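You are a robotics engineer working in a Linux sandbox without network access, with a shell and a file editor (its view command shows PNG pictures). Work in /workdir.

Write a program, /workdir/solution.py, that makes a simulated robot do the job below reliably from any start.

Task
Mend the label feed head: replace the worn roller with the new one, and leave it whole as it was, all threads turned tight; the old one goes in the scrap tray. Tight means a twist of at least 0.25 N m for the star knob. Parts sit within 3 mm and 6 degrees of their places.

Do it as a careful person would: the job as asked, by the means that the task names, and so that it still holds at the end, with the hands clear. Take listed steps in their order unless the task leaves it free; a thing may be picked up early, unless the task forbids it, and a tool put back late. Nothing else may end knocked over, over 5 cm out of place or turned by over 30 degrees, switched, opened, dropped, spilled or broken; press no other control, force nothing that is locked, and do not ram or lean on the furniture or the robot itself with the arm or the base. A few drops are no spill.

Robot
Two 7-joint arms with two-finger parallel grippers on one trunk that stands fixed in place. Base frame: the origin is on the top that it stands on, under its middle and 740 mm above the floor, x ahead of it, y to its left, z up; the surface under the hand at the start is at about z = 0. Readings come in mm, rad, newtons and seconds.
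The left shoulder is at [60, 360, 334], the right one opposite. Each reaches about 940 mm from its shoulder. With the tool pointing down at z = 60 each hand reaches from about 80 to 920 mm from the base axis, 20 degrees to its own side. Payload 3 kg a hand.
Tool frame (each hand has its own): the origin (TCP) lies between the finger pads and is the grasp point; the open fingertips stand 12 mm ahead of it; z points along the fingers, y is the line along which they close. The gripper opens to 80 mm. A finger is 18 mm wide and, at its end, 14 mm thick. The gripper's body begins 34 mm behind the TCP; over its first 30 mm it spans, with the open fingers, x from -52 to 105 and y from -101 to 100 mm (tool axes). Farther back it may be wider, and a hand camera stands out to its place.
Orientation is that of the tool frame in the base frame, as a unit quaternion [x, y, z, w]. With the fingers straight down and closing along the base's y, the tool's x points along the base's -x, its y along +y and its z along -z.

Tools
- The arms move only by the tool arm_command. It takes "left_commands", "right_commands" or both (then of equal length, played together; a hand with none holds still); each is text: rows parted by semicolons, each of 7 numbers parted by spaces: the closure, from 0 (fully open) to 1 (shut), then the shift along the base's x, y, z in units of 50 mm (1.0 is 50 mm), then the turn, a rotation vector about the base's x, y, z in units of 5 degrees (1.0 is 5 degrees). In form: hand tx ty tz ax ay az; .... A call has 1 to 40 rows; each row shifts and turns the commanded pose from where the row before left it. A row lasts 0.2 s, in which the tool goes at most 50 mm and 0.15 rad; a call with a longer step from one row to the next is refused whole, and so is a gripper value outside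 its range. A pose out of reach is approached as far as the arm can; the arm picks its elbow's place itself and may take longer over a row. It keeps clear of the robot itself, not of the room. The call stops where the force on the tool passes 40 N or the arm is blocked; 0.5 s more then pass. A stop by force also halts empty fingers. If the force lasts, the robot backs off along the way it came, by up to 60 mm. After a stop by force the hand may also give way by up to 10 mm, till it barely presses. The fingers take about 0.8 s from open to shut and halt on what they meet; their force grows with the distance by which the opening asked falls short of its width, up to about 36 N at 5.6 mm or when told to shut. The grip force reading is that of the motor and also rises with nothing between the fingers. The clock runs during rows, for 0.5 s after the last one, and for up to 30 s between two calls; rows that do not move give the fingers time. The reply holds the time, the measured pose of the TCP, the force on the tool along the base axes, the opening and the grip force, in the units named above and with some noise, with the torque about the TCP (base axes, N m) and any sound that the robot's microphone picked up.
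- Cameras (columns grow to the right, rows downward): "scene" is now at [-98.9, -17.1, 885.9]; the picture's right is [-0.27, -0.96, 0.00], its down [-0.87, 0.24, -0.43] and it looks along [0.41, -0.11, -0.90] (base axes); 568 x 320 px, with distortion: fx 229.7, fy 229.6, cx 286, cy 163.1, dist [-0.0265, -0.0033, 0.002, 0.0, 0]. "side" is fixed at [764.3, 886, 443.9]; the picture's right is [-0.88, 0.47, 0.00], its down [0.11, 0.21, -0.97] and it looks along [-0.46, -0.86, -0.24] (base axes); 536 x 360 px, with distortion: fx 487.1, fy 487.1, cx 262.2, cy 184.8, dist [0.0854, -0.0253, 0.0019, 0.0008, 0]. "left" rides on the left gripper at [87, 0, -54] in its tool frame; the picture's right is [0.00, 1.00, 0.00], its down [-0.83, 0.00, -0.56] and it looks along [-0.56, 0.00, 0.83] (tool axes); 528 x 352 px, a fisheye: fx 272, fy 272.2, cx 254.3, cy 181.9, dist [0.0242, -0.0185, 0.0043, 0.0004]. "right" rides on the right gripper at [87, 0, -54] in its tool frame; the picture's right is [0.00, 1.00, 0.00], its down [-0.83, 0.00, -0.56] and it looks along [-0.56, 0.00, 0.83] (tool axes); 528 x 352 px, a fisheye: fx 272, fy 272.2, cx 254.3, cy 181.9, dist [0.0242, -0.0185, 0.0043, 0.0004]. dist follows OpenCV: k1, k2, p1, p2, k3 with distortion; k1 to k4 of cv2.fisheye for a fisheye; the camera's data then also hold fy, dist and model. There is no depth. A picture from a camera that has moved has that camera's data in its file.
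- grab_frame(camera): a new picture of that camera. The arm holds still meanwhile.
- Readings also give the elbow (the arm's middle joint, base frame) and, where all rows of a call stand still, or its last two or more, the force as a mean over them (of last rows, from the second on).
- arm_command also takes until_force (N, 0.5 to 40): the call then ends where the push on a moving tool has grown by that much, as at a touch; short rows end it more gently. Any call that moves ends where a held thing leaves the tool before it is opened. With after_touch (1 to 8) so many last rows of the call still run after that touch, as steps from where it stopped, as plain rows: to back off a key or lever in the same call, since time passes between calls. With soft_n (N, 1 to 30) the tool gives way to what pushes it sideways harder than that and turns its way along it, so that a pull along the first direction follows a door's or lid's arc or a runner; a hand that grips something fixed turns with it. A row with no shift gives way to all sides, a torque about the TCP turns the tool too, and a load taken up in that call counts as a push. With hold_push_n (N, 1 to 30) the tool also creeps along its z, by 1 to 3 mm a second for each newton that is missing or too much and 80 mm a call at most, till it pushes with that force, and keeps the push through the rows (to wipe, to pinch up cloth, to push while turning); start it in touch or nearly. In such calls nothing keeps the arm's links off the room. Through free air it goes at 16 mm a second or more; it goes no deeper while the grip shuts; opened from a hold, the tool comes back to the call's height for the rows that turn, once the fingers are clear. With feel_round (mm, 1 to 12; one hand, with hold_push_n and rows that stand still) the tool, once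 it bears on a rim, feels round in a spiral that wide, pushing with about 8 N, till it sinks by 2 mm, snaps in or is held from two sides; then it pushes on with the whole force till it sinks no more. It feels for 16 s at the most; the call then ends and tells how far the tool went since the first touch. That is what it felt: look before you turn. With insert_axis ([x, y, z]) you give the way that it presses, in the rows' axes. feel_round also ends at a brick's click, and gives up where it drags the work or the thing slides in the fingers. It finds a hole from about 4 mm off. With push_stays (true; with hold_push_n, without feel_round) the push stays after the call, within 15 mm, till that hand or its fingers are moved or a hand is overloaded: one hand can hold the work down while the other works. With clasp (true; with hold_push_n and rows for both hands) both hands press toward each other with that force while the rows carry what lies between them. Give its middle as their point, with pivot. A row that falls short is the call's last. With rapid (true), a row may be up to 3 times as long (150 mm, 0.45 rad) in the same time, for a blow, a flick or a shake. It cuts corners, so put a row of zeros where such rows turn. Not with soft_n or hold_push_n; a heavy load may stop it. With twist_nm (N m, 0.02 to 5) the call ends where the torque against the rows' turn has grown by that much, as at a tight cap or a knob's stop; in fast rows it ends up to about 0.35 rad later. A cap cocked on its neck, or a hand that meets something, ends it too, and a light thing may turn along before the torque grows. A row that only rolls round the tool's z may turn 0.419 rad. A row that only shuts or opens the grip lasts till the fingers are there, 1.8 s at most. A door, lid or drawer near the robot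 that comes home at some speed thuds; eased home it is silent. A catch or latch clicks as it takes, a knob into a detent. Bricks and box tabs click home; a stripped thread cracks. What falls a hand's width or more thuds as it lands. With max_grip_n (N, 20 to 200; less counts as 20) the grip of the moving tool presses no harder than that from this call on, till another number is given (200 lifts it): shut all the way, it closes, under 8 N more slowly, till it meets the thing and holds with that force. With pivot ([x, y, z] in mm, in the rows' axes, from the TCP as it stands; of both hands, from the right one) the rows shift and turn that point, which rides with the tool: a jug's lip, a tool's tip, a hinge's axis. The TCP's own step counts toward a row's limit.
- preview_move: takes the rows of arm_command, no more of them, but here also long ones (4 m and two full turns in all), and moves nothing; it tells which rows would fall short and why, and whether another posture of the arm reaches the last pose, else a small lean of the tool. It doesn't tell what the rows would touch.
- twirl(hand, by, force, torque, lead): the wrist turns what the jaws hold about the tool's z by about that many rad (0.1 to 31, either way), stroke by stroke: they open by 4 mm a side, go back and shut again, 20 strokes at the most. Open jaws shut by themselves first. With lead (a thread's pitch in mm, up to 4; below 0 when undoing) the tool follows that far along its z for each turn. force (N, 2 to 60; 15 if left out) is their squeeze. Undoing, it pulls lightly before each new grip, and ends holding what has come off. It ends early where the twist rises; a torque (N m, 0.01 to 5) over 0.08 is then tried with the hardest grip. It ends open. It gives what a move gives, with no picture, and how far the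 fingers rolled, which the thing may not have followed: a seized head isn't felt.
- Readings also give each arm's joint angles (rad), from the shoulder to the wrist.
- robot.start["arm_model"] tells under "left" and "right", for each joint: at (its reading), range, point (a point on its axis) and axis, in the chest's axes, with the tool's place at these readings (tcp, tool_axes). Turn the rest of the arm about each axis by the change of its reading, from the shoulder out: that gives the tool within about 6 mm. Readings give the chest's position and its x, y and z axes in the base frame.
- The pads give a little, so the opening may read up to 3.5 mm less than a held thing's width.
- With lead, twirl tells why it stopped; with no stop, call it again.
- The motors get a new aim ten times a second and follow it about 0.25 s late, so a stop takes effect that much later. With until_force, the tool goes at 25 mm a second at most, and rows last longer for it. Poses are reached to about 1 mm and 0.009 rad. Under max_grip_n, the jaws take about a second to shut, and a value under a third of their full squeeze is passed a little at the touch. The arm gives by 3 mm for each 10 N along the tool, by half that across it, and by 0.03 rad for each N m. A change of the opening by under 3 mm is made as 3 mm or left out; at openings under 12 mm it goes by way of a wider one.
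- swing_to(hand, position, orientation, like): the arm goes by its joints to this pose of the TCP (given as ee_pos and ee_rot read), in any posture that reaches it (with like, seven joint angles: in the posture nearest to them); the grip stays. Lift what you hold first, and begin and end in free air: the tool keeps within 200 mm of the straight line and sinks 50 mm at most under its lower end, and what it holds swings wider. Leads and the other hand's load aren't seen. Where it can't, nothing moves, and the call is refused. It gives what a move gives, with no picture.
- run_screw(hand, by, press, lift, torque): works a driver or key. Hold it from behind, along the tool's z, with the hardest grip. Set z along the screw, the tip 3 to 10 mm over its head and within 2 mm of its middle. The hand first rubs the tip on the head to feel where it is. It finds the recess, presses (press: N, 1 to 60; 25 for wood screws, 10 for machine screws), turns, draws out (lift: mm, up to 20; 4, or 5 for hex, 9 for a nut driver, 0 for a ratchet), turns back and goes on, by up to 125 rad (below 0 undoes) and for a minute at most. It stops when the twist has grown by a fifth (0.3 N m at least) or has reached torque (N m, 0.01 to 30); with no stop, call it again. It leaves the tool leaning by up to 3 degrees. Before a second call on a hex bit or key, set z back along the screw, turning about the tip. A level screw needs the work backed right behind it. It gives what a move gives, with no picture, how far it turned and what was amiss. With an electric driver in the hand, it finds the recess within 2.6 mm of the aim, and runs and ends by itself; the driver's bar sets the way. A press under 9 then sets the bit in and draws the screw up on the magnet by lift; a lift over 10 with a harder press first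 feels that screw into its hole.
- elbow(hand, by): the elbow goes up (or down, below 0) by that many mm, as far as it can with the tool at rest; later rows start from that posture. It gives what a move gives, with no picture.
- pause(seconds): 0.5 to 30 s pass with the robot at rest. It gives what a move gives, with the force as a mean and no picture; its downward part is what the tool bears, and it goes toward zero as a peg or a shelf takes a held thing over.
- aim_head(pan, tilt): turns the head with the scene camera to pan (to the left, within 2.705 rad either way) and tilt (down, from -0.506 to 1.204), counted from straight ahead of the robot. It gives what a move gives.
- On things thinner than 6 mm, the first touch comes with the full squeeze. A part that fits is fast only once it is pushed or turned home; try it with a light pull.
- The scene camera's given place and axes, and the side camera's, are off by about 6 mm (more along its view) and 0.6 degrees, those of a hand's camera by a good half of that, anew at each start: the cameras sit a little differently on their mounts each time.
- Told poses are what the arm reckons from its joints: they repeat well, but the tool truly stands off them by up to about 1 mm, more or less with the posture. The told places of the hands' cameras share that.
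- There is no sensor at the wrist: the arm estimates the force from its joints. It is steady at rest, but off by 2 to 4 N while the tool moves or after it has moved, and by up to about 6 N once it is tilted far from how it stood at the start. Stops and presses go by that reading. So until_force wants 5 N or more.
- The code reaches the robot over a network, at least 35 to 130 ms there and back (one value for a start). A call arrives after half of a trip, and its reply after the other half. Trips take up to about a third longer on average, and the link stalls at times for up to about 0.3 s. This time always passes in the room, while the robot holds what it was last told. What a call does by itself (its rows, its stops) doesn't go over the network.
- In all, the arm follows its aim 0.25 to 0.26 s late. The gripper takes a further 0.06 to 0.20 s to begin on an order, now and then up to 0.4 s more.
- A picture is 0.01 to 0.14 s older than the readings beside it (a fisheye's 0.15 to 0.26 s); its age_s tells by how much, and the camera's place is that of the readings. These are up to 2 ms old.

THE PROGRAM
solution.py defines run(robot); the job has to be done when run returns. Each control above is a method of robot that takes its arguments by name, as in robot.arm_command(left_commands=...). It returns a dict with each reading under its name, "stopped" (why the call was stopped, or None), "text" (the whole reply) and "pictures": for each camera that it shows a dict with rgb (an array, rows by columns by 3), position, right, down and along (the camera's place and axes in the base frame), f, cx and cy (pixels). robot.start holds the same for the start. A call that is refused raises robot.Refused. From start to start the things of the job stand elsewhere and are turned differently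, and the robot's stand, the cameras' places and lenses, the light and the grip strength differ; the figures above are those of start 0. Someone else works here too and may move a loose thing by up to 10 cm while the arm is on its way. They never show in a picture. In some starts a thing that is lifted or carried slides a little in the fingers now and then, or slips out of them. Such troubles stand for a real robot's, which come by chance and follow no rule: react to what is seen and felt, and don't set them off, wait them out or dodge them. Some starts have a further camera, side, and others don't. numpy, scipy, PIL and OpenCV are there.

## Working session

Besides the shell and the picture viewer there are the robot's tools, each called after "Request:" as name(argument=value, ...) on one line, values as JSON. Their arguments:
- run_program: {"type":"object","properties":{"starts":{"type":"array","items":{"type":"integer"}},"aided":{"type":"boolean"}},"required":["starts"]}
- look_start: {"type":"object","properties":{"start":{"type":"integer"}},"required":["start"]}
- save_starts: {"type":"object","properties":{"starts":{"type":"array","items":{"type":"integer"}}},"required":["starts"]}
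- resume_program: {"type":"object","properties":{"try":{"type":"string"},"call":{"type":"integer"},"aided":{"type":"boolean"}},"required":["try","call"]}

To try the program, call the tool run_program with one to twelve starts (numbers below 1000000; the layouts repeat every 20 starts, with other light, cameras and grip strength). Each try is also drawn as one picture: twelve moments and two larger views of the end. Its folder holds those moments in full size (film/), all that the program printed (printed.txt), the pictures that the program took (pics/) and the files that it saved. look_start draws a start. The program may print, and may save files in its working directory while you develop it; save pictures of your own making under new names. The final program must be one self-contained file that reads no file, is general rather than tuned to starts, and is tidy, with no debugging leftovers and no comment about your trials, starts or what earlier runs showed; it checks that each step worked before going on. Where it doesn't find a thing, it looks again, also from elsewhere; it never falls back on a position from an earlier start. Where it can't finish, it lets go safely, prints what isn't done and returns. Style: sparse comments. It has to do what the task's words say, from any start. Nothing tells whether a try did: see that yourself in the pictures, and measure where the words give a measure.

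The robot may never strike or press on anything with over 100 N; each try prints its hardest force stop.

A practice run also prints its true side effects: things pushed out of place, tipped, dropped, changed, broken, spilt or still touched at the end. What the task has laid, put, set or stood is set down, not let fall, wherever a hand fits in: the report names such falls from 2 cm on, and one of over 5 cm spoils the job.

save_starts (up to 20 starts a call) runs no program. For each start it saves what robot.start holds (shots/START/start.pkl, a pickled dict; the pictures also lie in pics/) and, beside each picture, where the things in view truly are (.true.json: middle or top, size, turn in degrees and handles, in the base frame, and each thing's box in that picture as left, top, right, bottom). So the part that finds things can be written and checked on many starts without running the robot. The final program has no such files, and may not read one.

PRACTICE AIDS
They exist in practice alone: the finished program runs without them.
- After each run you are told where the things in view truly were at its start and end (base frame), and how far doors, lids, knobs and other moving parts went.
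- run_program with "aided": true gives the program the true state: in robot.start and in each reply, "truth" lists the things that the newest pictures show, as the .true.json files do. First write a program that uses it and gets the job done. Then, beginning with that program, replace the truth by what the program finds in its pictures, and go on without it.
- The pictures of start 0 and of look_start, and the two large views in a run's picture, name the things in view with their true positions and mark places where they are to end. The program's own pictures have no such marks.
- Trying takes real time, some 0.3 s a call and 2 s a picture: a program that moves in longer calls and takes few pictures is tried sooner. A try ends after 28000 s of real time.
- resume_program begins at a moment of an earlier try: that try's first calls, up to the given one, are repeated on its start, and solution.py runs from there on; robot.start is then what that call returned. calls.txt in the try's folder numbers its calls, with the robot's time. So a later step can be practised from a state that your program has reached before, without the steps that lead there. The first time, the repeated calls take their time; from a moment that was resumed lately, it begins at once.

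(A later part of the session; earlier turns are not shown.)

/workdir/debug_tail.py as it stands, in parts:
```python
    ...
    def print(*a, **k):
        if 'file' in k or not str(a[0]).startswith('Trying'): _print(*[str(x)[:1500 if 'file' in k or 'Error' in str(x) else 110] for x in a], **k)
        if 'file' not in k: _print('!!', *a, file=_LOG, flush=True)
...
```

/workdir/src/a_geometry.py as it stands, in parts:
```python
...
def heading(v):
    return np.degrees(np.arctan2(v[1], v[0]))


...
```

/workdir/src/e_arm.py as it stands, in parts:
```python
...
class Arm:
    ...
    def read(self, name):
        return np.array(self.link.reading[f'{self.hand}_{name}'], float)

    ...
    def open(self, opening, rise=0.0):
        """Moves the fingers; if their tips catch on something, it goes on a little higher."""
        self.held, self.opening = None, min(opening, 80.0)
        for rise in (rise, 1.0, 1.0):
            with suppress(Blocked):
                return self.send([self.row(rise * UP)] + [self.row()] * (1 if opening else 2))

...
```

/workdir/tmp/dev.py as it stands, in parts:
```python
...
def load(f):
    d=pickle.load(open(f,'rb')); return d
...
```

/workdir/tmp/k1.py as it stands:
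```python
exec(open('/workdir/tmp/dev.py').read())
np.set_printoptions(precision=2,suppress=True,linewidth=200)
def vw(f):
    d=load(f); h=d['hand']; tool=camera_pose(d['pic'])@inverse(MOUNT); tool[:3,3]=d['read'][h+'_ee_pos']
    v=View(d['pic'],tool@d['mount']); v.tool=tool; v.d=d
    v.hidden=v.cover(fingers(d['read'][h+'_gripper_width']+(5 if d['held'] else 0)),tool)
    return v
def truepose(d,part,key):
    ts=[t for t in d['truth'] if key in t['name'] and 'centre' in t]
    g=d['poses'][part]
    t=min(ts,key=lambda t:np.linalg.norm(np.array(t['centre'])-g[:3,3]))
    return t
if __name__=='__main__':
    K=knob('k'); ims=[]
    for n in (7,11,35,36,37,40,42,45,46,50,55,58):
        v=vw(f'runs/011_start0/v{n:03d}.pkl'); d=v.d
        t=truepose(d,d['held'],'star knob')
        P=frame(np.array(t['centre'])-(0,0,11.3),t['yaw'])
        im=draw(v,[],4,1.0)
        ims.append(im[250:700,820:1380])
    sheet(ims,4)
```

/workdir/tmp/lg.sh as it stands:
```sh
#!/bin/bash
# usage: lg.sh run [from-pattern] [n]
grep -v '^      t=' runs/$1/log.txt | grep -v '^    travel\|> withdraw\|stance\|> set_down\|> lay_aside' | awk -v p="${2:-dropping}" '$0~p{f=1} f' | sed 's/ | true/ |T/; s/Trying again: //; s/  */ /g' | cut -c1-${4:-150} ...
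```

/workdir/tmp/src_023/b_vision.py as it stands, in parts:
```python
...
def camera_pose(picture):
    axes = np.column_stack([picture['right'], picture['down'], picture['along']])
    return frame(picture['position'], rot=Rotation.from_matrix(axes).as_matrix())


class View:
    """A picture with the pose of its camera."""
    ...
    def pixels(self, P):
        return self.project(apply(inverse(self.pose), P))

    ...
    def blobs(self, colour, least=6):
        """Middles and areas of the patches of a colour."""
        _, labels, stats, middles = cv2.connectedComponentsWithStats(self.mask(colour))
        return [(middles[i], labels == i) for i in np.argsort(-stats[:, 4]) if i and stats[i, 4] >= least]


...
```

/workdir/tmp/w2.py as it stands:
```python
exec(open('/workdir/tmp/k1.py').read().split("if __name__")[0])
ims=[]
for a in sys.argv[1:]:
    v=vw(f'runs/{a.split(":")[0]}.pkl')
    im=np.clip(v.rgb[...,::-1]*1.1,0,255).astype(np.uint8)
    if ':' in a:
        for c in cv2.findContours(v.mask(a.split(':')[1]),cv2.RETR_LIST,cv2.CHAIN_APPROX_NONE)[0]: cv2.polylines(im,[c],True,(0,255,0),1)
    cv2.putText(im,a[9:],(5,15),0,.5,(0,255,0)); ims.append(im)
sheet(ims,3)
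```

```bash
cd /workdir && tmp/lg.sh 024_start198 'pick right new roller' 200 150 | grep -v 'preview fails' | head -24; python tmp/w2.py 024_start187/v001:orange 024_start187/v002:orange; cat > tmp/c6.py <<'E'
exec(open('/workdir/tmp/dev.py').read())
for k in (1,2):
    s=load(f'runs/024_start187/v00{k}.pkl'); v=View(s['pic'],camera_pose(s['pic']))
    print([(p.round(),int(m.sum())) for p,m in v.blobs('orange',3)][:8])
    for y in (128,-28):
        u=v.pixels(np.array([305,y,128.])).round().astype(int); c=v.chroma[u[1],u[0]]; print(u,v.rgb[u[1],u[0]],c,heading(c))
E
python tmp/c6.py
```

```text
 > pick right new roller t=486.6
 sight right new roller v031 True [-10.2 228.4 0.2] y0.0 l0.0 |T [-10.0, 229.0, 28.0] y-44.0 l0 err [-0.2 -0.6 0.2] q [0.07, 0.97]
 sight right new roller v032 True [-11. 228.4 0.3] y-0.0 l0.0 |T [-10.0, 229.0, 28.0] y-44.0 l0 err [-1. -0.6 0.3] q [1.0]
 measure_hold v033 None hold [ 3.4 0.2 -0.4] y-90.0 l29.7 at [-11.6 228.3 25.7] y-0.1 l0.2 |T [-11.0, 229.0, 53.0] y-45.0 l0 err [-0.7 -0.6 0.7] q [1.
 measure_hold v034 None hold [ 3.5 0.3 -0.4] y-90.0 l29.8 at [-11.6 228.3 25.7] y-0.1 l0.3 |T [-11.0, 229.0, 53.0] y-45.0 l0 err [-0.7 -0.6 0.7] q [1.
!! dropping new roller [337.7 20. 157. ] y-82.8 l9.0
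!! the new roller slipped out of the fingers.
 > put_back new roller t=557.8
 > put_on new roller t=557.8
 > search new roller t=557.8
 locate new roller v039 near [ 350. -369.1 16.6] -> [ 324.2 -356.6 19.9] y-115.8 l89.8 |T [350.0, -369.0, 20.0] y64.0 l90 err [-0.7 0. 0.1] q (0.9, 0.
 > pick left new roller t=580.6
 calibrate q=0.83 [ 324.3 -357.7 20. ] y-115.9 l89.8 mount [ 0.1 -2. 3.6] q [0.83]
 sight left new roller v042 True [ 324.1 -357.1 19.9] y-116.0 l89.8 |T [350.0, -369.0, 20.0] y64.0 l90 err [-0.9 -0.5 0.1] q [1.0]
 measure_hold v043 None hold [-5.2 0.1 -2.9] y49.0 l60.3 at [ 373.9 -381.5 45.1] y64.7 l90.6 |T [350.0, -369.0, 44.0] y64.0 l90 err [-1.2 -0.1 0.8] q 
 measure_hold v044 None hold [-5.2 0.1 -2.9] y48.5 l59.8 at [120.5 -39. 30.7] y-40.0 l0.2 |T [121.0, -39.0, 58.0] y73.0 l1 err [-0.6 -0. 0.7] q [0.88]
 sight left new roller v045 True [119.8 -39.7 0. ] y-40.0 l0.0 |T [120.0, -40.0, 28.0] y73.0 l0 err [-0.2 0.3 0. ] q [0.96]
 > pick right new roller t=688.7
 sight right new roller v046 True [119.6 -40.2 0.1] y-40.0 l0.0 |T [120.0, -40.0, 28.0] y73.0 l0 err [-0.4 -0.2 0.1] q [1.0]
 measure_hold v047 None hold [1.5 0.3 0.8] y-159.3 l15.1 at [119.6 -40.6 25.6] y-40.1 l0.1 |T [120.0, -40.0, 53.0] y74.0 l0 err [-0.4 -0.6 0.6] q [0.9
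 measure_hold v048 None hold [1.6 0.3 0.7] y-159.3 l15.2 at [119.6 -40.6 25.6] y-40.1 l0.2 |T [120.0, -40.0, 53.0] y74.0 l0 err [-0.5 -0.6 0.6] q [0.9
 measure_hold v049 None hold [1.5 0.3 0.8] y-159.4 l15.1 at [440.1 80.7 29.3] y-170.1 l0.2 |T [441.0, 81.0, 57.0] y-56.0 l0 err [-0.9 -0.2 0.3] q [0.9
 sight right new roller v050 True [440.2 79.4 0. ] y-170.0 l0.0 |T [441.0, 80.0, 28.0] y-56.0 l0 err [-0.8 -0.6 0. ] q [1.0]
 > pick right new roller t=737.5
[(array([295., 163.]), 53), (array([302., 116.]), 13), (array([251., 162.]), 4)]
[249 160] [202.98248  139.3857   116.795494] [0.3628602  0.16886997] 24.9566
[294 160] [192.51418  115.025375  80.76411 ] [0.49486017 0.33280754] 33.92195
[(array([360., 181.]), 65), (array([318., 161.]), 16), (array([388., 140.]), 15)]
[318 159] [200.72328 129.97523 105.623  ] [0.4189086  0.19734573] 25.22489
[360 179] [192.27867 108.1381   70.82938] [0.5522642  0.39582205] 35.630146Traceback (most recent call last):
  File "/workdir/tmp/w2.py", line 4, in <module>
    v=vw(f'runs/{a.split(":")[0]}.pkl')
  File "<string>", line 4, in vw
KeyError: 'scene_ee_pos'
```

View /workdir/tmp/a.png

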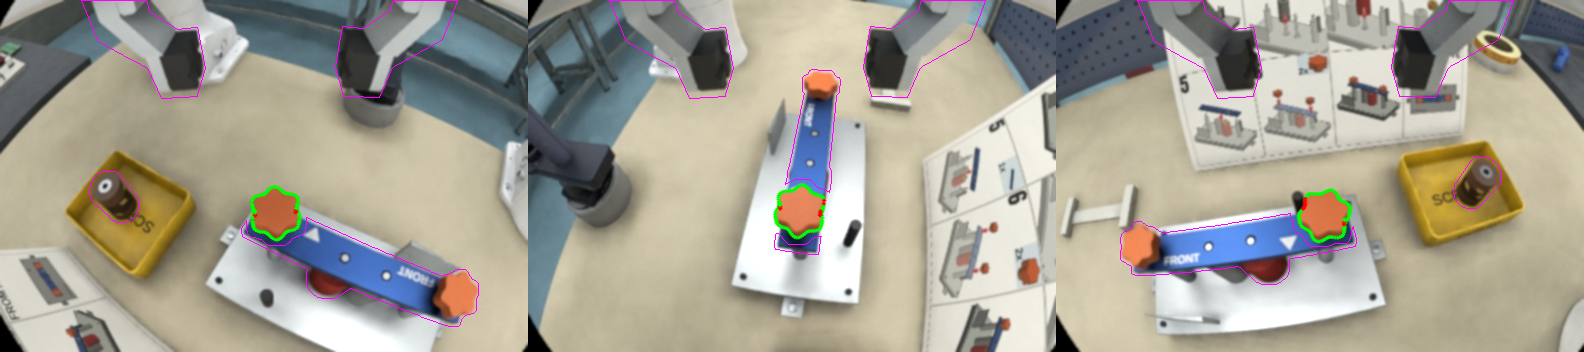

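```bash
cd /workdir && wc -l src/*.py && cat src/a_geometry.py src/b_vision.py
```

```text
  125 src/a_geometry.py
  157 src/b_vision.py
   97 src/c_parts.py
  164 src/d_finding.py
  236 src/e_arm.py
  154 src/f_room.py
  274 src/g_handling.py
  301 src/h_job.py
 1508 total
"""Replaces the worn roller of the label feed head and puts the head together again."""
from contextlib import suppress
from itertools import combinations, islice, product

import cv2
import numpy as np
from scipy.spatial import cKDTree
from scipy.spatial.transform import Rotation

UP = np.array([0.0, 0.0, 1.0])


def frame(at=(0, 0, 0), yaw=0.0, rot=None):
    T = np.eye(4)
    T[:3, :3] = Rotation.from_euler('z', yaw, degrees=True).as_matrix() if rot is None else rot
    T[:3, 3] = at
    return T


def turn(degrees):
    return Rotation.from_rotvec(degrees, degrees=True).as_matrix()


def nudge(v):
    return frame(v[:3], rot=turn(v[3:6]))


def apply(T, P):
    return np.asarray(P, float) @ T[:3, :3].T + T[:3, 3]


def inverse(T):
    return frame(-T[:3, :3].T @ T[:3, 3], rot=T[:3, :3].T)


def raised(T, by):
    return frame((0, 0, by)) @ T


def at_level(T, z):
    return raised(T, z - T[2, 3])


def apart(A, B):
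    return np.linalg.norm(A[:2, 3] - B[:2, 3])


def heading(v):
    return np.degrees(np.arctan2(v[1], v[0]))


def lean(T):
    return np.degrees(np.arccos(np.clip(T[2, 2], -1, 1)))


def wrap(angle, period=360.0):
    return (angle + period / 2) % period - period / 2


def unit(v):
    return v / (np.linalg.norm(v, axis=-1, keepdims=True) + 1e-9)


def ring(radius, x=0.0, y=0.0, n=48):
    a = np.arange(n) * 2 * np.pi / n
    r = radius(a) if callable(radius) else radius
    return np.stack([x + r * np.cos(a), y + r * np.sin(a)], 1)


def polygon(corners, step=3.0):
    corners = np.array(corners, float)
    sides = zip(corners, np.roll(corners, -1, 0))
    return np.vstack([np.linspace(a, b, max(2, int(np.linalg.norm(b - a) / step)), endpoint=False) for a, b in sides])


def rectangle(x0, x1, y0, y1, step=3.0):
    return polygon([(x0, y0), (x1, y0), (x1, y1), (x0, y1)], step)


def at_height(xy, z):
    return np.column_stack([xy, np.full(len(xy), float(z))])


class Prism:
    """An outline drawn out from z0 to z1; with z0 == z1, a mark on an upward face."""

    def __init__(self, outline, z0, z1, colour=None, at=None):
        self.outline, self.z0, self.z1, self.colour = outline, z0, z1, colour
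        self.at = np.eye(4) if at is None else at
        ahead, behind = np.roll(outline, -1, 0) - outline, outline - np.roll(outline, 1, 0)
        self.tangent = unit(unit(ahead) + unit(behind))
        self.normal = self.tangent[:, ::-1] * (1, -1)
        self.smooth = np.sum(unit(ahead) * unit(behind), 1) > 0.8

    def placed(self, T):
        return Prism(self.outline, self.z0, self.z1, self.colour, T @ self.at)

    def levels(self, step=12.0):
        heights = np.linspace(self.z0, self.z1, 2 + int((self.z1 - self.z0) / step))
        return apply(self.at, np.array([at_height(self.outline, z) for z in heights]))

    def contour(self, eye):
        """Points of the silhouette seen from eye, with tangents and outward directions."""
        eye = apply(inverse(self.at), eye)
        normal, tangent = at_height(self.normal, 0), at_height(self.tangent, 0)
        facing = np.sum(self.normal * (eye[:2] - self.outline), 1)
        if self.z0 == self.z1:
            keep = self.smooth & (eye[2] > self.z1)
            parts = [(at_height(self.outline, self.z1)[keep], tangent[keep], normal[keep])]
        else:
            parts = []
            for z, way, seen in ((self.z1, 1, eye[2] > self.z1), (self.z0, -1, eye[2] < self.z0)):
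                keep = self.smooth & ((facing > 0) != seen)
                parts.append((at_height(self.outline, z)[keep], tangent[keep], normal[keep] + way * UP))
            heights = np.arange(self.z0 + 2, self.z1 - 1, 2.5)
            following = np.roll(facing, -1)
            for i in np.flatnonzero((facing * following < 0) & self.smooth & np.roll(self.smooth, -1)):
                share = facing[i] / (facing[i] - following[i])
                xy = self.outline[i] * (1 - share) + self.outline[(i + 1) % len(facing)] * share
                ones = np.ones((len(heights), 1))
                parts.append((np.column_stack([ones * xy, heights]), ones * UP, ones * normal[i]))
        P, T, N = (np.vstack(column) for column in zip(*parts))
        return apply(self.at, P), T @ self.at[:3, :3].T, N @ self.at[:3, :3].T


# Hue, its tolerance and the least saturation, in the plane of log(red/green) and log(green/blue).
HUES = {'red': (10, 14, 0.45), 'orange': (39, 16, 0.42), 'yellow': (77, 20, 0.5), 'blue': (-130, 35, 0.3)}


def camera_pose(picture):
    axes = np.column_stack([picture['right'], picture['down'], picture['along']])
    return frame(picture['position'], rot=Rotation.from_matrix(axes).as_matrix())


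class View:
    """A picture with the pose of its camera."""

    def __init__(self, picture, pose):
        self.pose = pose
        self.rgb = cv2.GaussianBlur(picture['rgb'].astype(np.float32), (0, 0), 0.6)
        self.focal = np.array([picture['f'], picture.get('fy', picture['f'])])
        self.centre = np.array([picture['cx'], picture['cy']])
        self.dist = np.array(picture.get('dist', np.zeros(5)), float)
        self.fisheye = picture.get('model') == 'fisheye'
        logs = np.log(self.rgb + 6)
        self.chroma = logs[..., :2] - logs[..., 1:]
        self.brightness = np.log(self.rgb.mean(2) + 6)
        self.hidden = np.zeros(self.rgb.shape[:2], np.uint8)
        self.tints = {}

    def project(self, Q):
        """Pixels of points given in the camera's axes."""
        k = self.dist
        if self.fisheye:
            r = np.hypot(Q[..., :1], Q[..., 1:2]) + 1e-9
            t = np.minimum(np.arctan2(r, Q[..., 2:]), 1.6)
            xy = Q[..., :2] / r * t * (1 + t**2 * (k[0] + t**2 * (k[1] + t**2 * (k[2] + t**2 * k[3]))))
        else:
            xy = Q[..., :2] / np.maximum(Q[..., 2:], 1.0)
            r2 = np.minimum(np.sum(xy**2, -1, keepdims=True), 3.0)
            skew = 2 * xy * np.sum(xy * k[[3, 2]], -1, keepdims=True) + r2 * k[[3, 2]]
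            xy = xy * (1 + r2 * (k[0] + r2 * (k[1] + r2 * k[4]))) + skew
        return xy * self.focal + self.centre

    def pixels(self, P):
        return self.project(apply(inverse(self.pose), P))

    def ray(self, pixel):
        K = np.array([[self.focal[0], 0, self.centre[0]], [0, self.focal[1], self.centre[1]], [0, 0, 1]])
        undistort = cv2.fisheye.undistortPoints if self.fisheye else cv2.undistortPoints
        return unit(self.pose[:3, :3] @ np.append(undistort(np.array([[pixel]], float), K, self.dist).ravel(), 1))

    def on_level(self, pixel, z):
        """Where the ray of a pixel meets the height z; None if it doesn't."""
        ray = self.ray(pixel)
        return self.pose[:3, 3] + ray * (z - self.pose[2, 3]) / ray[2] if ray[2] < -0.15 else None

    def tint(self, colour):
        """How much each pixel has of a colour."""
        if colour not in self.tints:
            if colour in HUES:
                hue, tolerance, least = HUES[colour]
                off = np.abs(wrap(np.degrees(np.arctan2(self.chroma[..., 1], self.chroma[..., 0])) - hue))
                strength = np.linalg.norm(self.chroma, axis=2) / least
                tint = np.clip(2 * strength - 1.5, 0, 1) * np.clip(2.5 - 2 * off / tolerance, 0, 1)
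            elif colour == 'warm':
                tint = 4 * self.chroma[..., 0]
            elif colour == 'brown':
                tint = -2 * self.brightness - 3 * np.maximum(self.chroma[..., 1] - 0.35, 0)
            elif colour == 'grey':
                tint = -2 * np.linalg.norm(self.chroma, axis=2)
            else:
                tint = self.brightness * (2 if colour == 'light' else -2)
            self.tints[colour] = tint.astype(np.float32)
        return self.tints[colour]

    @staticmethod
    def sample(image, where, outside=0):
        where = where.astype(np.float32)
        return cv2.remap(image, where[..., 0], where[..., 1], cv2.INTER_LINEAR, borderValue=outside)

    def cover(self, shapes, T):
        """The pixels that a part at the pose T takes up."""
        mask = np.zeros_like(self.hidden)
        for shape in shapes:
            if shape.z1 > shape.z0:
                rings = np.round(16 * self.pixels(apply(T, shape.levels()))).astype(np.int32)
                for outline in rings:
                    cv2.fillPoly(mask, [outline], 1, shift=4)
                for low, high in zip(rings, rings[1:]):
                    for side in np.stack([low, high, np.roll(high, 1, 0), np.roll(low, 1, 0)], 1):
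                        cv2.fillConvexPoly(mask, side, 1, shift=4)
        return mask

    def edges(self, shape, T, reach):
        """Pairs points of a shape's outline (pose T in the camera's axes) with edges in the picture."""
        P, tangent, outward = shape.contour(inverse(T)[:3, 3])
        at = self.project(apply(T, P))
        across = unit(self.project(apply(T, P + 0.3 * tangent)) - at)[:, ::-1] * (1, -1)
        across *= np.sign(np.sum(across * (self.project(apply(T, P + 0.3 * outward)) - at), 1))[:, None]
        if not len(P):
            return P, at, across, np.zeros(0)
        steps = np.arange(-reach - 3, reach + 3.1, 0.5)
        where = at[:, None] + steps[:, None] * across[:, None]
        seen = self.sample(self.hidden, where[:, 4:-4], 1).max(1) == 0
        rgb, tint = self.sample(self.rgb, where), self.sample(self.tint(shape.colour), where)
        slope = np.linalg.norm(rgb[:, 7:-5] - rgb[:, 5:-7], axis=2)
        match = np.clip(tint[:, 2:-10] - tint[:, 10:-2], 0, 1)
        steps, rows = steps[6:-6], np.arange(len(P))
        peak = (slope[:, 1:-1] >= slope[:, :-2]) & (slope[:, 1:-1] > slope[:, 2:])
        merit = (np.sqrt(slope) * match * np.exp(-0.5 * (steps / reach)**2))[:, 1:-1] * peak
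        best = merit.argmax(1) + 1
        before, top, after = (slope[rows, best + i] for i in (-1, 0, 1))
        shift = steps[best] + np.clip(0.25 * (after - before) / np.maximum(2 * top - before - after, 1e-3), -0.5, 0.5)
        weight = np.clip(2 * match[rows, best] - 0.3, 0, 1) * np.clip(top / 6, 0, 1) * (merit.max(1) > 0)
        return P[seen], (at + shift[:, None] * across)[seen], across[seen], weight[seen]

    def hide(self, shapes, T, spare=None):
        """Leaves out the pixels of some shapes, but for those in and around patches of the colour spare."""
        kept = cv2.dilate(self.mask(spare), np.ones((15, 15), np.uint8)) if spare else 0
        self.hidden |= cv2.dilate(self.cover(shapes, T), np.ones((5, 5), np.uint8)) & (1 - kept)

    def mask(self, colour):
        if colour == 'brown':
            red, yellow = cv2.split(cv2.GaussianBlur(self.chroma - np.median(self.chroma, (0, 1)), (0, 0), 1.0))
            dark = np.percentile(self.brightness, 70) - self.brightness > np.where(red > 0.08, 0.45, 0.75)
            mask = (dark & (red < 0.45) & (np.abs(yellow - 0.1) < 0.4)).astype(np.uint8)
            mask = cv2.morphologyEx(mask, cv2.MORPH_OPEN, np.ones((5, 5), np.uint8))
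        else:
            mask = (self.tint(colour) > 0.5).astype(np.uint8)
        return cv2.morphologyEx(mask & (1 - self.hidden), cv2.MORPH_CLOSE, np.ones((3, 3), np.uint8))

    def blobs(self, colour, least=6):
        """Middles and areas of the patches of a colour."""
        _, labels, stats, middles = cv2.connectedComponentsWithStats(self.mask(colour))
        return [(middles[i], labels == i) for i in np.argsort(-stats[:, 4]) if i and stats[i, 4] >= least]


def fit(terms, spread, reaches=(10, 6, 3, 2, 2)):
    """Adjusts the numbers v till outlines lie on edges; terms(v) lists (view, shape, pose in the camera's axes).

    Returns v, which is held near zero by spread, and the share of the outline that lies on edges.
    """
    spread = np.array(spread, float)
    v = np.zeros(len(spread))
    for reach in reaches:
        found = [view.edges(shape, T, reach) for view, shape, T in terms(v)]
        trust = np.concatenate([weight for *_, weight in found])

        def errors(v):
            return np.concatenate([np.sum((view.project(apply(T, P)) - at) * across, 1)
                                   for (view, _, T), (P, at, across, _) in zip(terms(v), found)])

        error = errors(v)
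        J = np.column_stack([(errors(v + step) - error) / 0.01 for step in 0.01 * np.eye(len(v))])
        step = np.zeros(len(v))
        for scale in (1.0, 0.6, 0.4, 0.25):
            weight = trust / (1 + ((error + J @ step) / (scale * reach))**2)
            step = -np.linalg.solve(J.T @ (J * weight[:, None]) + np.diag(spread**-2),
                                    J.T @ (weight * error) + v / spread**2)
        v = v + step
    return v, np.sum((np.abs(errors(v)) < 1.0) & (trust > 0.2)) / max(len(trust), 20)
```

```bash
cd /workdir && cat src/c_parts.py src/d_finding.py
```

```text
class Part:
    """A loose part. Its shapes stand on z = 0 and repeat every period degrees about z; 0 means round.

    The fingers close along its y, with the tool's origin at the height grip; a slanting grip turns about core.
    """

    def __init__(self, name, colour, shapes, period, core=0, grip=0, width=0):
        self.name, self.colour, self.shapes, self.period = name, colour, shapes, period
        self.core, self.grip, self.width, self.long = core, grip, width, period == 180
        self.points = np.vstack([shape.levels().reshape(-1, 3) for shape in shapes if shape.z1 > shape.z0])
        self.height = self.points[:, 2].max()
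        self.middle = np.array([0, 0, self.height / 2])
        self.flip = frame(2 * self.middle, rot=turn((0, 180, 0)))
        self.pose, self.last_place, self.facing = None, None, frame()
        self.seat, self.pin_top, self.seated = None, None, False

    def patch(self, view, T):
        """The pixels that show the part's own colour."""
        body = self.shapes[0]
        from_below = apply(inverse(T), view.pose[:3, 3])[2] < body.z0
        in_front = [shape for shape in self.shapes if from_below and shape.z1 <= body.z0]
        return view.cover([body], T) & (1 - view.cover(in_front, T))

    def heights(self, T):
        return apply(T, self.points)[:, 2]

    def lies(self, T):
        """Whether a round part or a knob is on its side."""
        return not self.long and 8 < lean(T) < 172

    def lose(self):
        if self.pose is not None:
            self.pose, self.last_place, self.seated = None, apply(self.pose, self.middle), False


def mark(outline, z, colour):
    return Prism(outline, z, z, colour)


def roller(name, colour, hub):
    ends = [mark(ring(9, n=32), 56, hub), mark(ring(4.3, n=24), 56, 'dark')]
    return Part(name, colour, [Prism(ring(20), 0.8, 55.2, colour), Prism(ring(9, n=8), 0, 56), *ends], 0, 44, 50, 39.4)


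def knob(name):
    star = ring(lambda a: 16.75 + 1.85 * np.cos(6 * a), n=72)
    foot = mark(ring(9, n=32), 0, 'yellow').placed(frame(rot=turn((180, 0, 0))))
    return Part(name, 'orange', [Prism(star, 10.6, 22.6, 'warm'), Prism(ring(9, n=16), 0, 10.6), foot], 60, 16.6, 19.5, 31.4)


def collar():
    return Part('collar', 'yellow', [Prism(ring(12), 0, 12, 'yellow'), mark(ring(4.3, n=24), 12, 'dark')], 0, 6, 14, 21.6)


ARROW = mark(polygon([(39.7, -2.8), (47.1, -14.4), (54.4, -2.8)], 1.5), 8, 'light')


def bridge():
    holes = [mark(ring(4.5, x, n=20), 8, 'dark') for x in (-POST, DRIVE, SHAFT, POST)]
    holes += [hole.placed(frame(8 * UP, rot=turn((180, 0, 0)))) for hole in holes]
    return Part('bridge', 'blue', [Prism(rectangle(-98, 98, -16, 16), 0, 8, 'blue'), ARROW, *holes], 180, 4, 14.8, 31.6)


TRAY_FLOOR = 4.0


def tray():
    return Part('scrap tray', 'yellow', [Prism(rectangle(-75, 75, -60, 60), 0, 38, 'yellow')], 180)


# The feed head, in its own axes: x along the bridge, y toward its back.
POST, DRIVE, SHAFT = 78.0, -20.5, 16.5
PLATE_TOP, ROLLER_SEAT, ROLLER_TOP, BRIDGE_SEAT, SHAFT_TOP, KNOB_SEAT, STUD_TOP = 26.0, 29.0, 85.0, 98.0, 105.0, 106.0, 117.0
PITCH = 1.25
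HEAD_SCREWS = [Prism(ring(3.7, x, y, 16), 26.5, 29, 'dark') for x in (-115, 115) for y in (-55, 55)]
HEAD_BASE = [Prism(rectangle(-132, 132, -63, 63, 8), 0, PLATE_TOP), Prism(rectangle(-152, 152, -11, 11, 8), 0, 10)]
HEAD_BODY = [Prism(rectangle(-112, -43, -58, -43, 8), 0, 80), Prism(ring(6, 59, 47, 8), 0, 90), Prism(ring(16, DRIVE, n=16), 0, 97),
             *(Prism(ring(4, x, n=8), 0, SHAFT_TOP) for x in (DRIVE, SHAFT)),
             *(Prism(ring(r, x, n=8), 0, top) for x in (-POST, POST) for r, top in ((8, BRIDGE_SEAT), (4, STUD_TOP)))]

# The hand, in the tool's axes.
DOWN = frame(rot=np.diag([-1.0, 1.0, -1.0]))
WRIST = frame(-260 * UP)
MOUNT = frame((87, 0, -54), rot=turn((0, -34.22, 0)) @ turn((0, 0, 90)))


def fingers(opening):
    side = np.array([(0, 12), (0, -7), (8, -7), (17, -16), (17, -45), (30, -45), (30, -16), (15, -2), (14, 12)], float)
    return [Prism(polygon(side + (opening / 2, 0), 8), -9, 9, at=frame(rot=np.array([[0, 0, s], [s, 0, 0], [0, 1, 0]])))
            for s in (1, -1)]


def hand_boxes(opening):
    """The room that the hand takes up, as lowest and highest corners."""
    pad = opening / 2 + 14
    return [((-9, -pad, -7), (9, pad, 12)), ((-10, -pad - 16, -45), (10, pad + 16, -7)),
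            ((-36, -102, -110), (36, 102, -34)), ((-52, -25, -110), (105, 25, -34)), ((-46, -46, -280), (46, 46, -110))]
MOUNT_SPREAD = (3, 3, 3, 0.4, 0.4, 0.4)


def best(fits):
    return max(fits, key=lambda found: found[0], default=(0.0, None))


def settle(views, shapes, pose, middle, spread, reaches=(12, 7, 4, 2, 2)):
    """Fits shapes near a pose; spread tells how far they may shift and turn, about middle in the base's axes.

    Six more numbers in spread let the camera sit a little off; that correction is returned last.
    """
    middle = frame(apply(pose, middle))
    after = inverse(middle) @ pose

    def placed(v):
        return middle @ nudge(v) @ after, nudge(v[6:]) if len(v) > 6 else np.eye(4)

    def terms(v):
        T, correction = placed(v)
        return [(view, shape, inverse(view.pose @ correction) @ T) for view in views for shape in shapes if shape.colour]

    v, share = fit(terms, spread, reaches)
    return share, *placed(v)


def settle_flat(view, part, pose, height_known):
    spread = (15, 15, 0.1 if height_known else 3, 0.01, 0.01, 15 if part.period or part.lies(pose) else 0.01)
    return best(settle([view], part.shapes, pose @ frame(yaw=yaw), part.middle, spread)[:2]
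                for yaw in ((0, 20, -20) if part.period else (0,)))


def calibrate(views, shapes, pose):
    """Fits a pose on the bench, and the hand camera's place on its mount, to views from several sides."""
    return settle(views, shapes, pose, np.zeros(3), (10, 10, 0.01, 0.01, 0.01, 4, *MOUNT_SPREAD), (16, 10, 6, 3, 2, 2))


def patches(view, part, sizes=(0.3, 1.7)):
    """Poses at which the part, standing on the bench, would explain a patch of its colour."""
    found = []
    for pixel, mask in view.blobs(part.colour)[:12]:
        at = view.on_level(pixel, 0.6 * part.height)
        if at is None:
            continue
        pose = frame((*at[:2], 0))
        if part.long:
            pixels = np.argwhere(mask)[:, ::-1]
            spots = [view.on_level(p, part.height) for p in pixels[::1 + len(pixels) // 150]]
            spots = np.array([spot[:2] for spot in spots if spot is not None] + [at[:2]] * 2)
            pose = frame((*at[:2], 0), heading(np.linalg.eigh(np.cov(spots.T))[1][:, 1]))
        size = mask.sum() / max(view.cover(part.shapes, pose).sum(), 1)
        if sizes[0] < size < sizes[1]:
            found.append((abs(np.log(size)), pose))
    return [pose for _, pose in sorted(found, key=lambda item: item[0])]


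def attitudes(part):
    """Evenly spread ways that a part may lie, about its middle."""
    for tilt in np.arange(0, 181 if part.period == 60 else 91, 22.5):
        axes = ring(tilt, n=max(1, round(16 * np.sin(np.radians(tilt)))))
        for axis, spin in product(axes, range(0, part.period or 1, 15)):
            T = frame(rot=turn((*axis, 0))) @ frame(-part.middle, spin)
            if not part.long or abs(T[2, 0]) < 0.6:
                yield T


def triangulate(views, part, place):
    """The point near a place at which the most views show a patch of the part's colour, and those views."""
    rays = [(view, view.ray(view.pixels(apply(pose, part.middle)))) for view in views
            for pose in patches(view, part, (0.15, 5))[:4]]
    found = []
    for group in (*combinations(rays, 2), *combinations(rays, 3)):
        seeing = [view for view, _ in group]
        if len(set(seeing)) == len(group):
            across = np.vstack([np.eye(3) - np.outer(ray, ray) for _, ray in group])
            eyes = np.concatenate([view.pose[:3, 3] - ray * (ray @ view.pose[:3, 3]) for view, ray in group])
            point = np.linalg.lstsq(across, eyes, rcond=None)[0]
            miss = np.linalg.norm(across @ point - eyes)
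            if -15 < point[2] < 170:
                found.append((20 * len(group) - miss - 0.1 * np.linalg.norm(point - place), point, seeing))
    return best(found)[1:] if found else (None, [])


def by_arrow(views, bridge, pose, correction):
    """Of the four ways round that the bridge may lie in one place, the one that its arrow shows."""
    def evidence(T):
        return sum(np.sum(view.edges(ARROW, inverse(view.pose @ correction) @ T, 3)[3] - 0.3) for view in views)

    return max((T @ frame(yaw=yaw) for T in (pose, pose @ bridge.flip) for yaw in (0, 180)), key=evidence)


def locate(views, part, point, calibrated):
    """The pose of a part that lies any way up about a point, from views all round; None if it isn't there."""
    middle, size = frame(point), np.linalg.norm(part.points - part.middle, axis=1).max()
    masks = np.array([view.mask(part.colour) & view.cover([Prism(ring(size + 8), -size / 2, size / 2)], middle) for view in views])
    shown = 1 - np.array([view.hidden for view in views])

    def overlap(T, correction=frame()):
        covers = np.array([part.patch(view, view.pose @ inverse(view.pose @ correction) @ T) for view in views]) & shown
        return np.count_nonzero(covers & masks) / max(np.count_nonzero(covers | masks), 1)

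    def refine(guesses):
        spread = (15, 15, 15, 20, 20, 20) + (() if calibrated else MOUNT_SPREAD)
        fits = [settle(views, part.shapes, T, part.middle, spread, (max(size / 3, 12), 14, 8, 5, 3, 2, 2)) for T in guesses]
        return best((share + 2 * overlap(T, correction), T, correction) for share, T, correction in fits)

    guesses = sorted((middle @ T for T in attitudes(part)), key=overlap)[-5:]
    merit, pose, correction = refine(guesses + [T @ part.flip for T in guesses])
    if part.long and part.width:
        pose = by_arrow(views, part, pose, correction)
        merit, pose, _ = refine(pose @ frame(part.middle, rot=turn((roll, 0, 0))) @ frame(-part.middle) for roll in (0, -16, 16, -32, 32))
    if merit < 1.6:
        return None
    if not part.period and lean(pose) > 90:
        pose = pose @ part.flip
    return frame(apply(pose, part.middle) - part.middle, heading(pose[:3, 0])) if lean(pose) < 3.5 else pose


def find_head(view):
    """The head's pose, but for half a turn: two orange patches with a blue bar between them."""
    spots = [view.on_level(pixel, 123) for pixel, _ in view.blobs('orange', 12)[:12]]
    spots = [spot for spot in spots if spot is not None]
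    found = []
    for i, a in enumerate(spots):
        for b in spots[:i]:
            pose = frame((*(a + b)[:2] / 2, 0), heading(b - a))
            bar = apply(pose, np.stack(np.meshgrid(np.arange(-50, 51, 5), (-8, 0, 8), KNOB_SEAT), -1))
            blue = view.sample(view.tint('blue'), view.pixels(bar[:, :, 0])).mean()
            found.append((blue - abs(np.linalg.norm(b - a) - 2 * POST) / 50, pose))
    merit, pose = best(found)
    return pose if merit > 0.2 else None


class Bench:
    """The bare stretches of the bench top and the leaflet that stands on it, as the scene camera shows them."""
    CELL = 5.0

    def __init__(self, view, head):
        self.cells = np.stack(np.meshgrid(np.arange(-100, 800, self.CELL), np.arange(-800, 800, self.CELL), 0.0,
                                          indexing='ij'), -1)[:, :, 0]
        pixels = view.pixels(self.cells)
        chroma = cv2.GaussianBlur(view.chroma, (0, 0), 1.0)
        around = np.linalg.norm(self.cells - head[:3, 3], axis=2) < 300
        off_colour = np.linalg.norm(chroma - np.median(view.sample(chroma, pixels)[around], 0), axis=2)
        steps = cv2.morphologyEx(view.brightness, cv2.MORPH_GRADIENT, np.ones((3, 3), np.uint8))
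        usual = np.median(view.sample(steps, pixels)[around])
        taken = ((off_colour > 0.06) | (steps > 0.06 + 1.5 * usual)).astype(np.uint8)
        taken = cv2.morphologyEx(taken, cv2.MORPH_CLOSE, np.ones((5, 5), np.uint8))
        self.room = self.CELL * cv2.distanceTransform(1 - view.sample(taken, pixels, 1), cv2.DIST_L2, 5)

        tall = self.cells[..., 0] > head[0, 3] + 100
        for z in np.arange(0, 200, 10):
            tall &= view.sample(taken, view.pixels(self.cells + z * UP)) > 0
        tall = cv2.morphologyEx(tall.astype(np.uint8), cv2.MORPH_OPEN, np.ones((3, 21), np.uint8))
        tall = cv2.dilate(tall, np.ones((1, 9), np.uint8))
        height = tall * np.minimum(30 + 2.6 * self.CELL * np.cumsum(tall, 0), 270)
        self.leaning = np.vstack([self.cells[::2, ::3][height[::2, ::3] > z] + z * UP for z in range(0, 270, 22)])

    def behind_leaflet(self, point):
        return all(np.linalg.norm(self.leaning[:, :2] - point[:2] + (x, 0), axis=1).min(initial=99) < 9 for x in (0, 20))

    def room_at(self, points):
        index = (points[..., :2] - self.cells[0, 0, :2]) / self.CELL
        return View.sample(self.room, index[..., ::-1])
```

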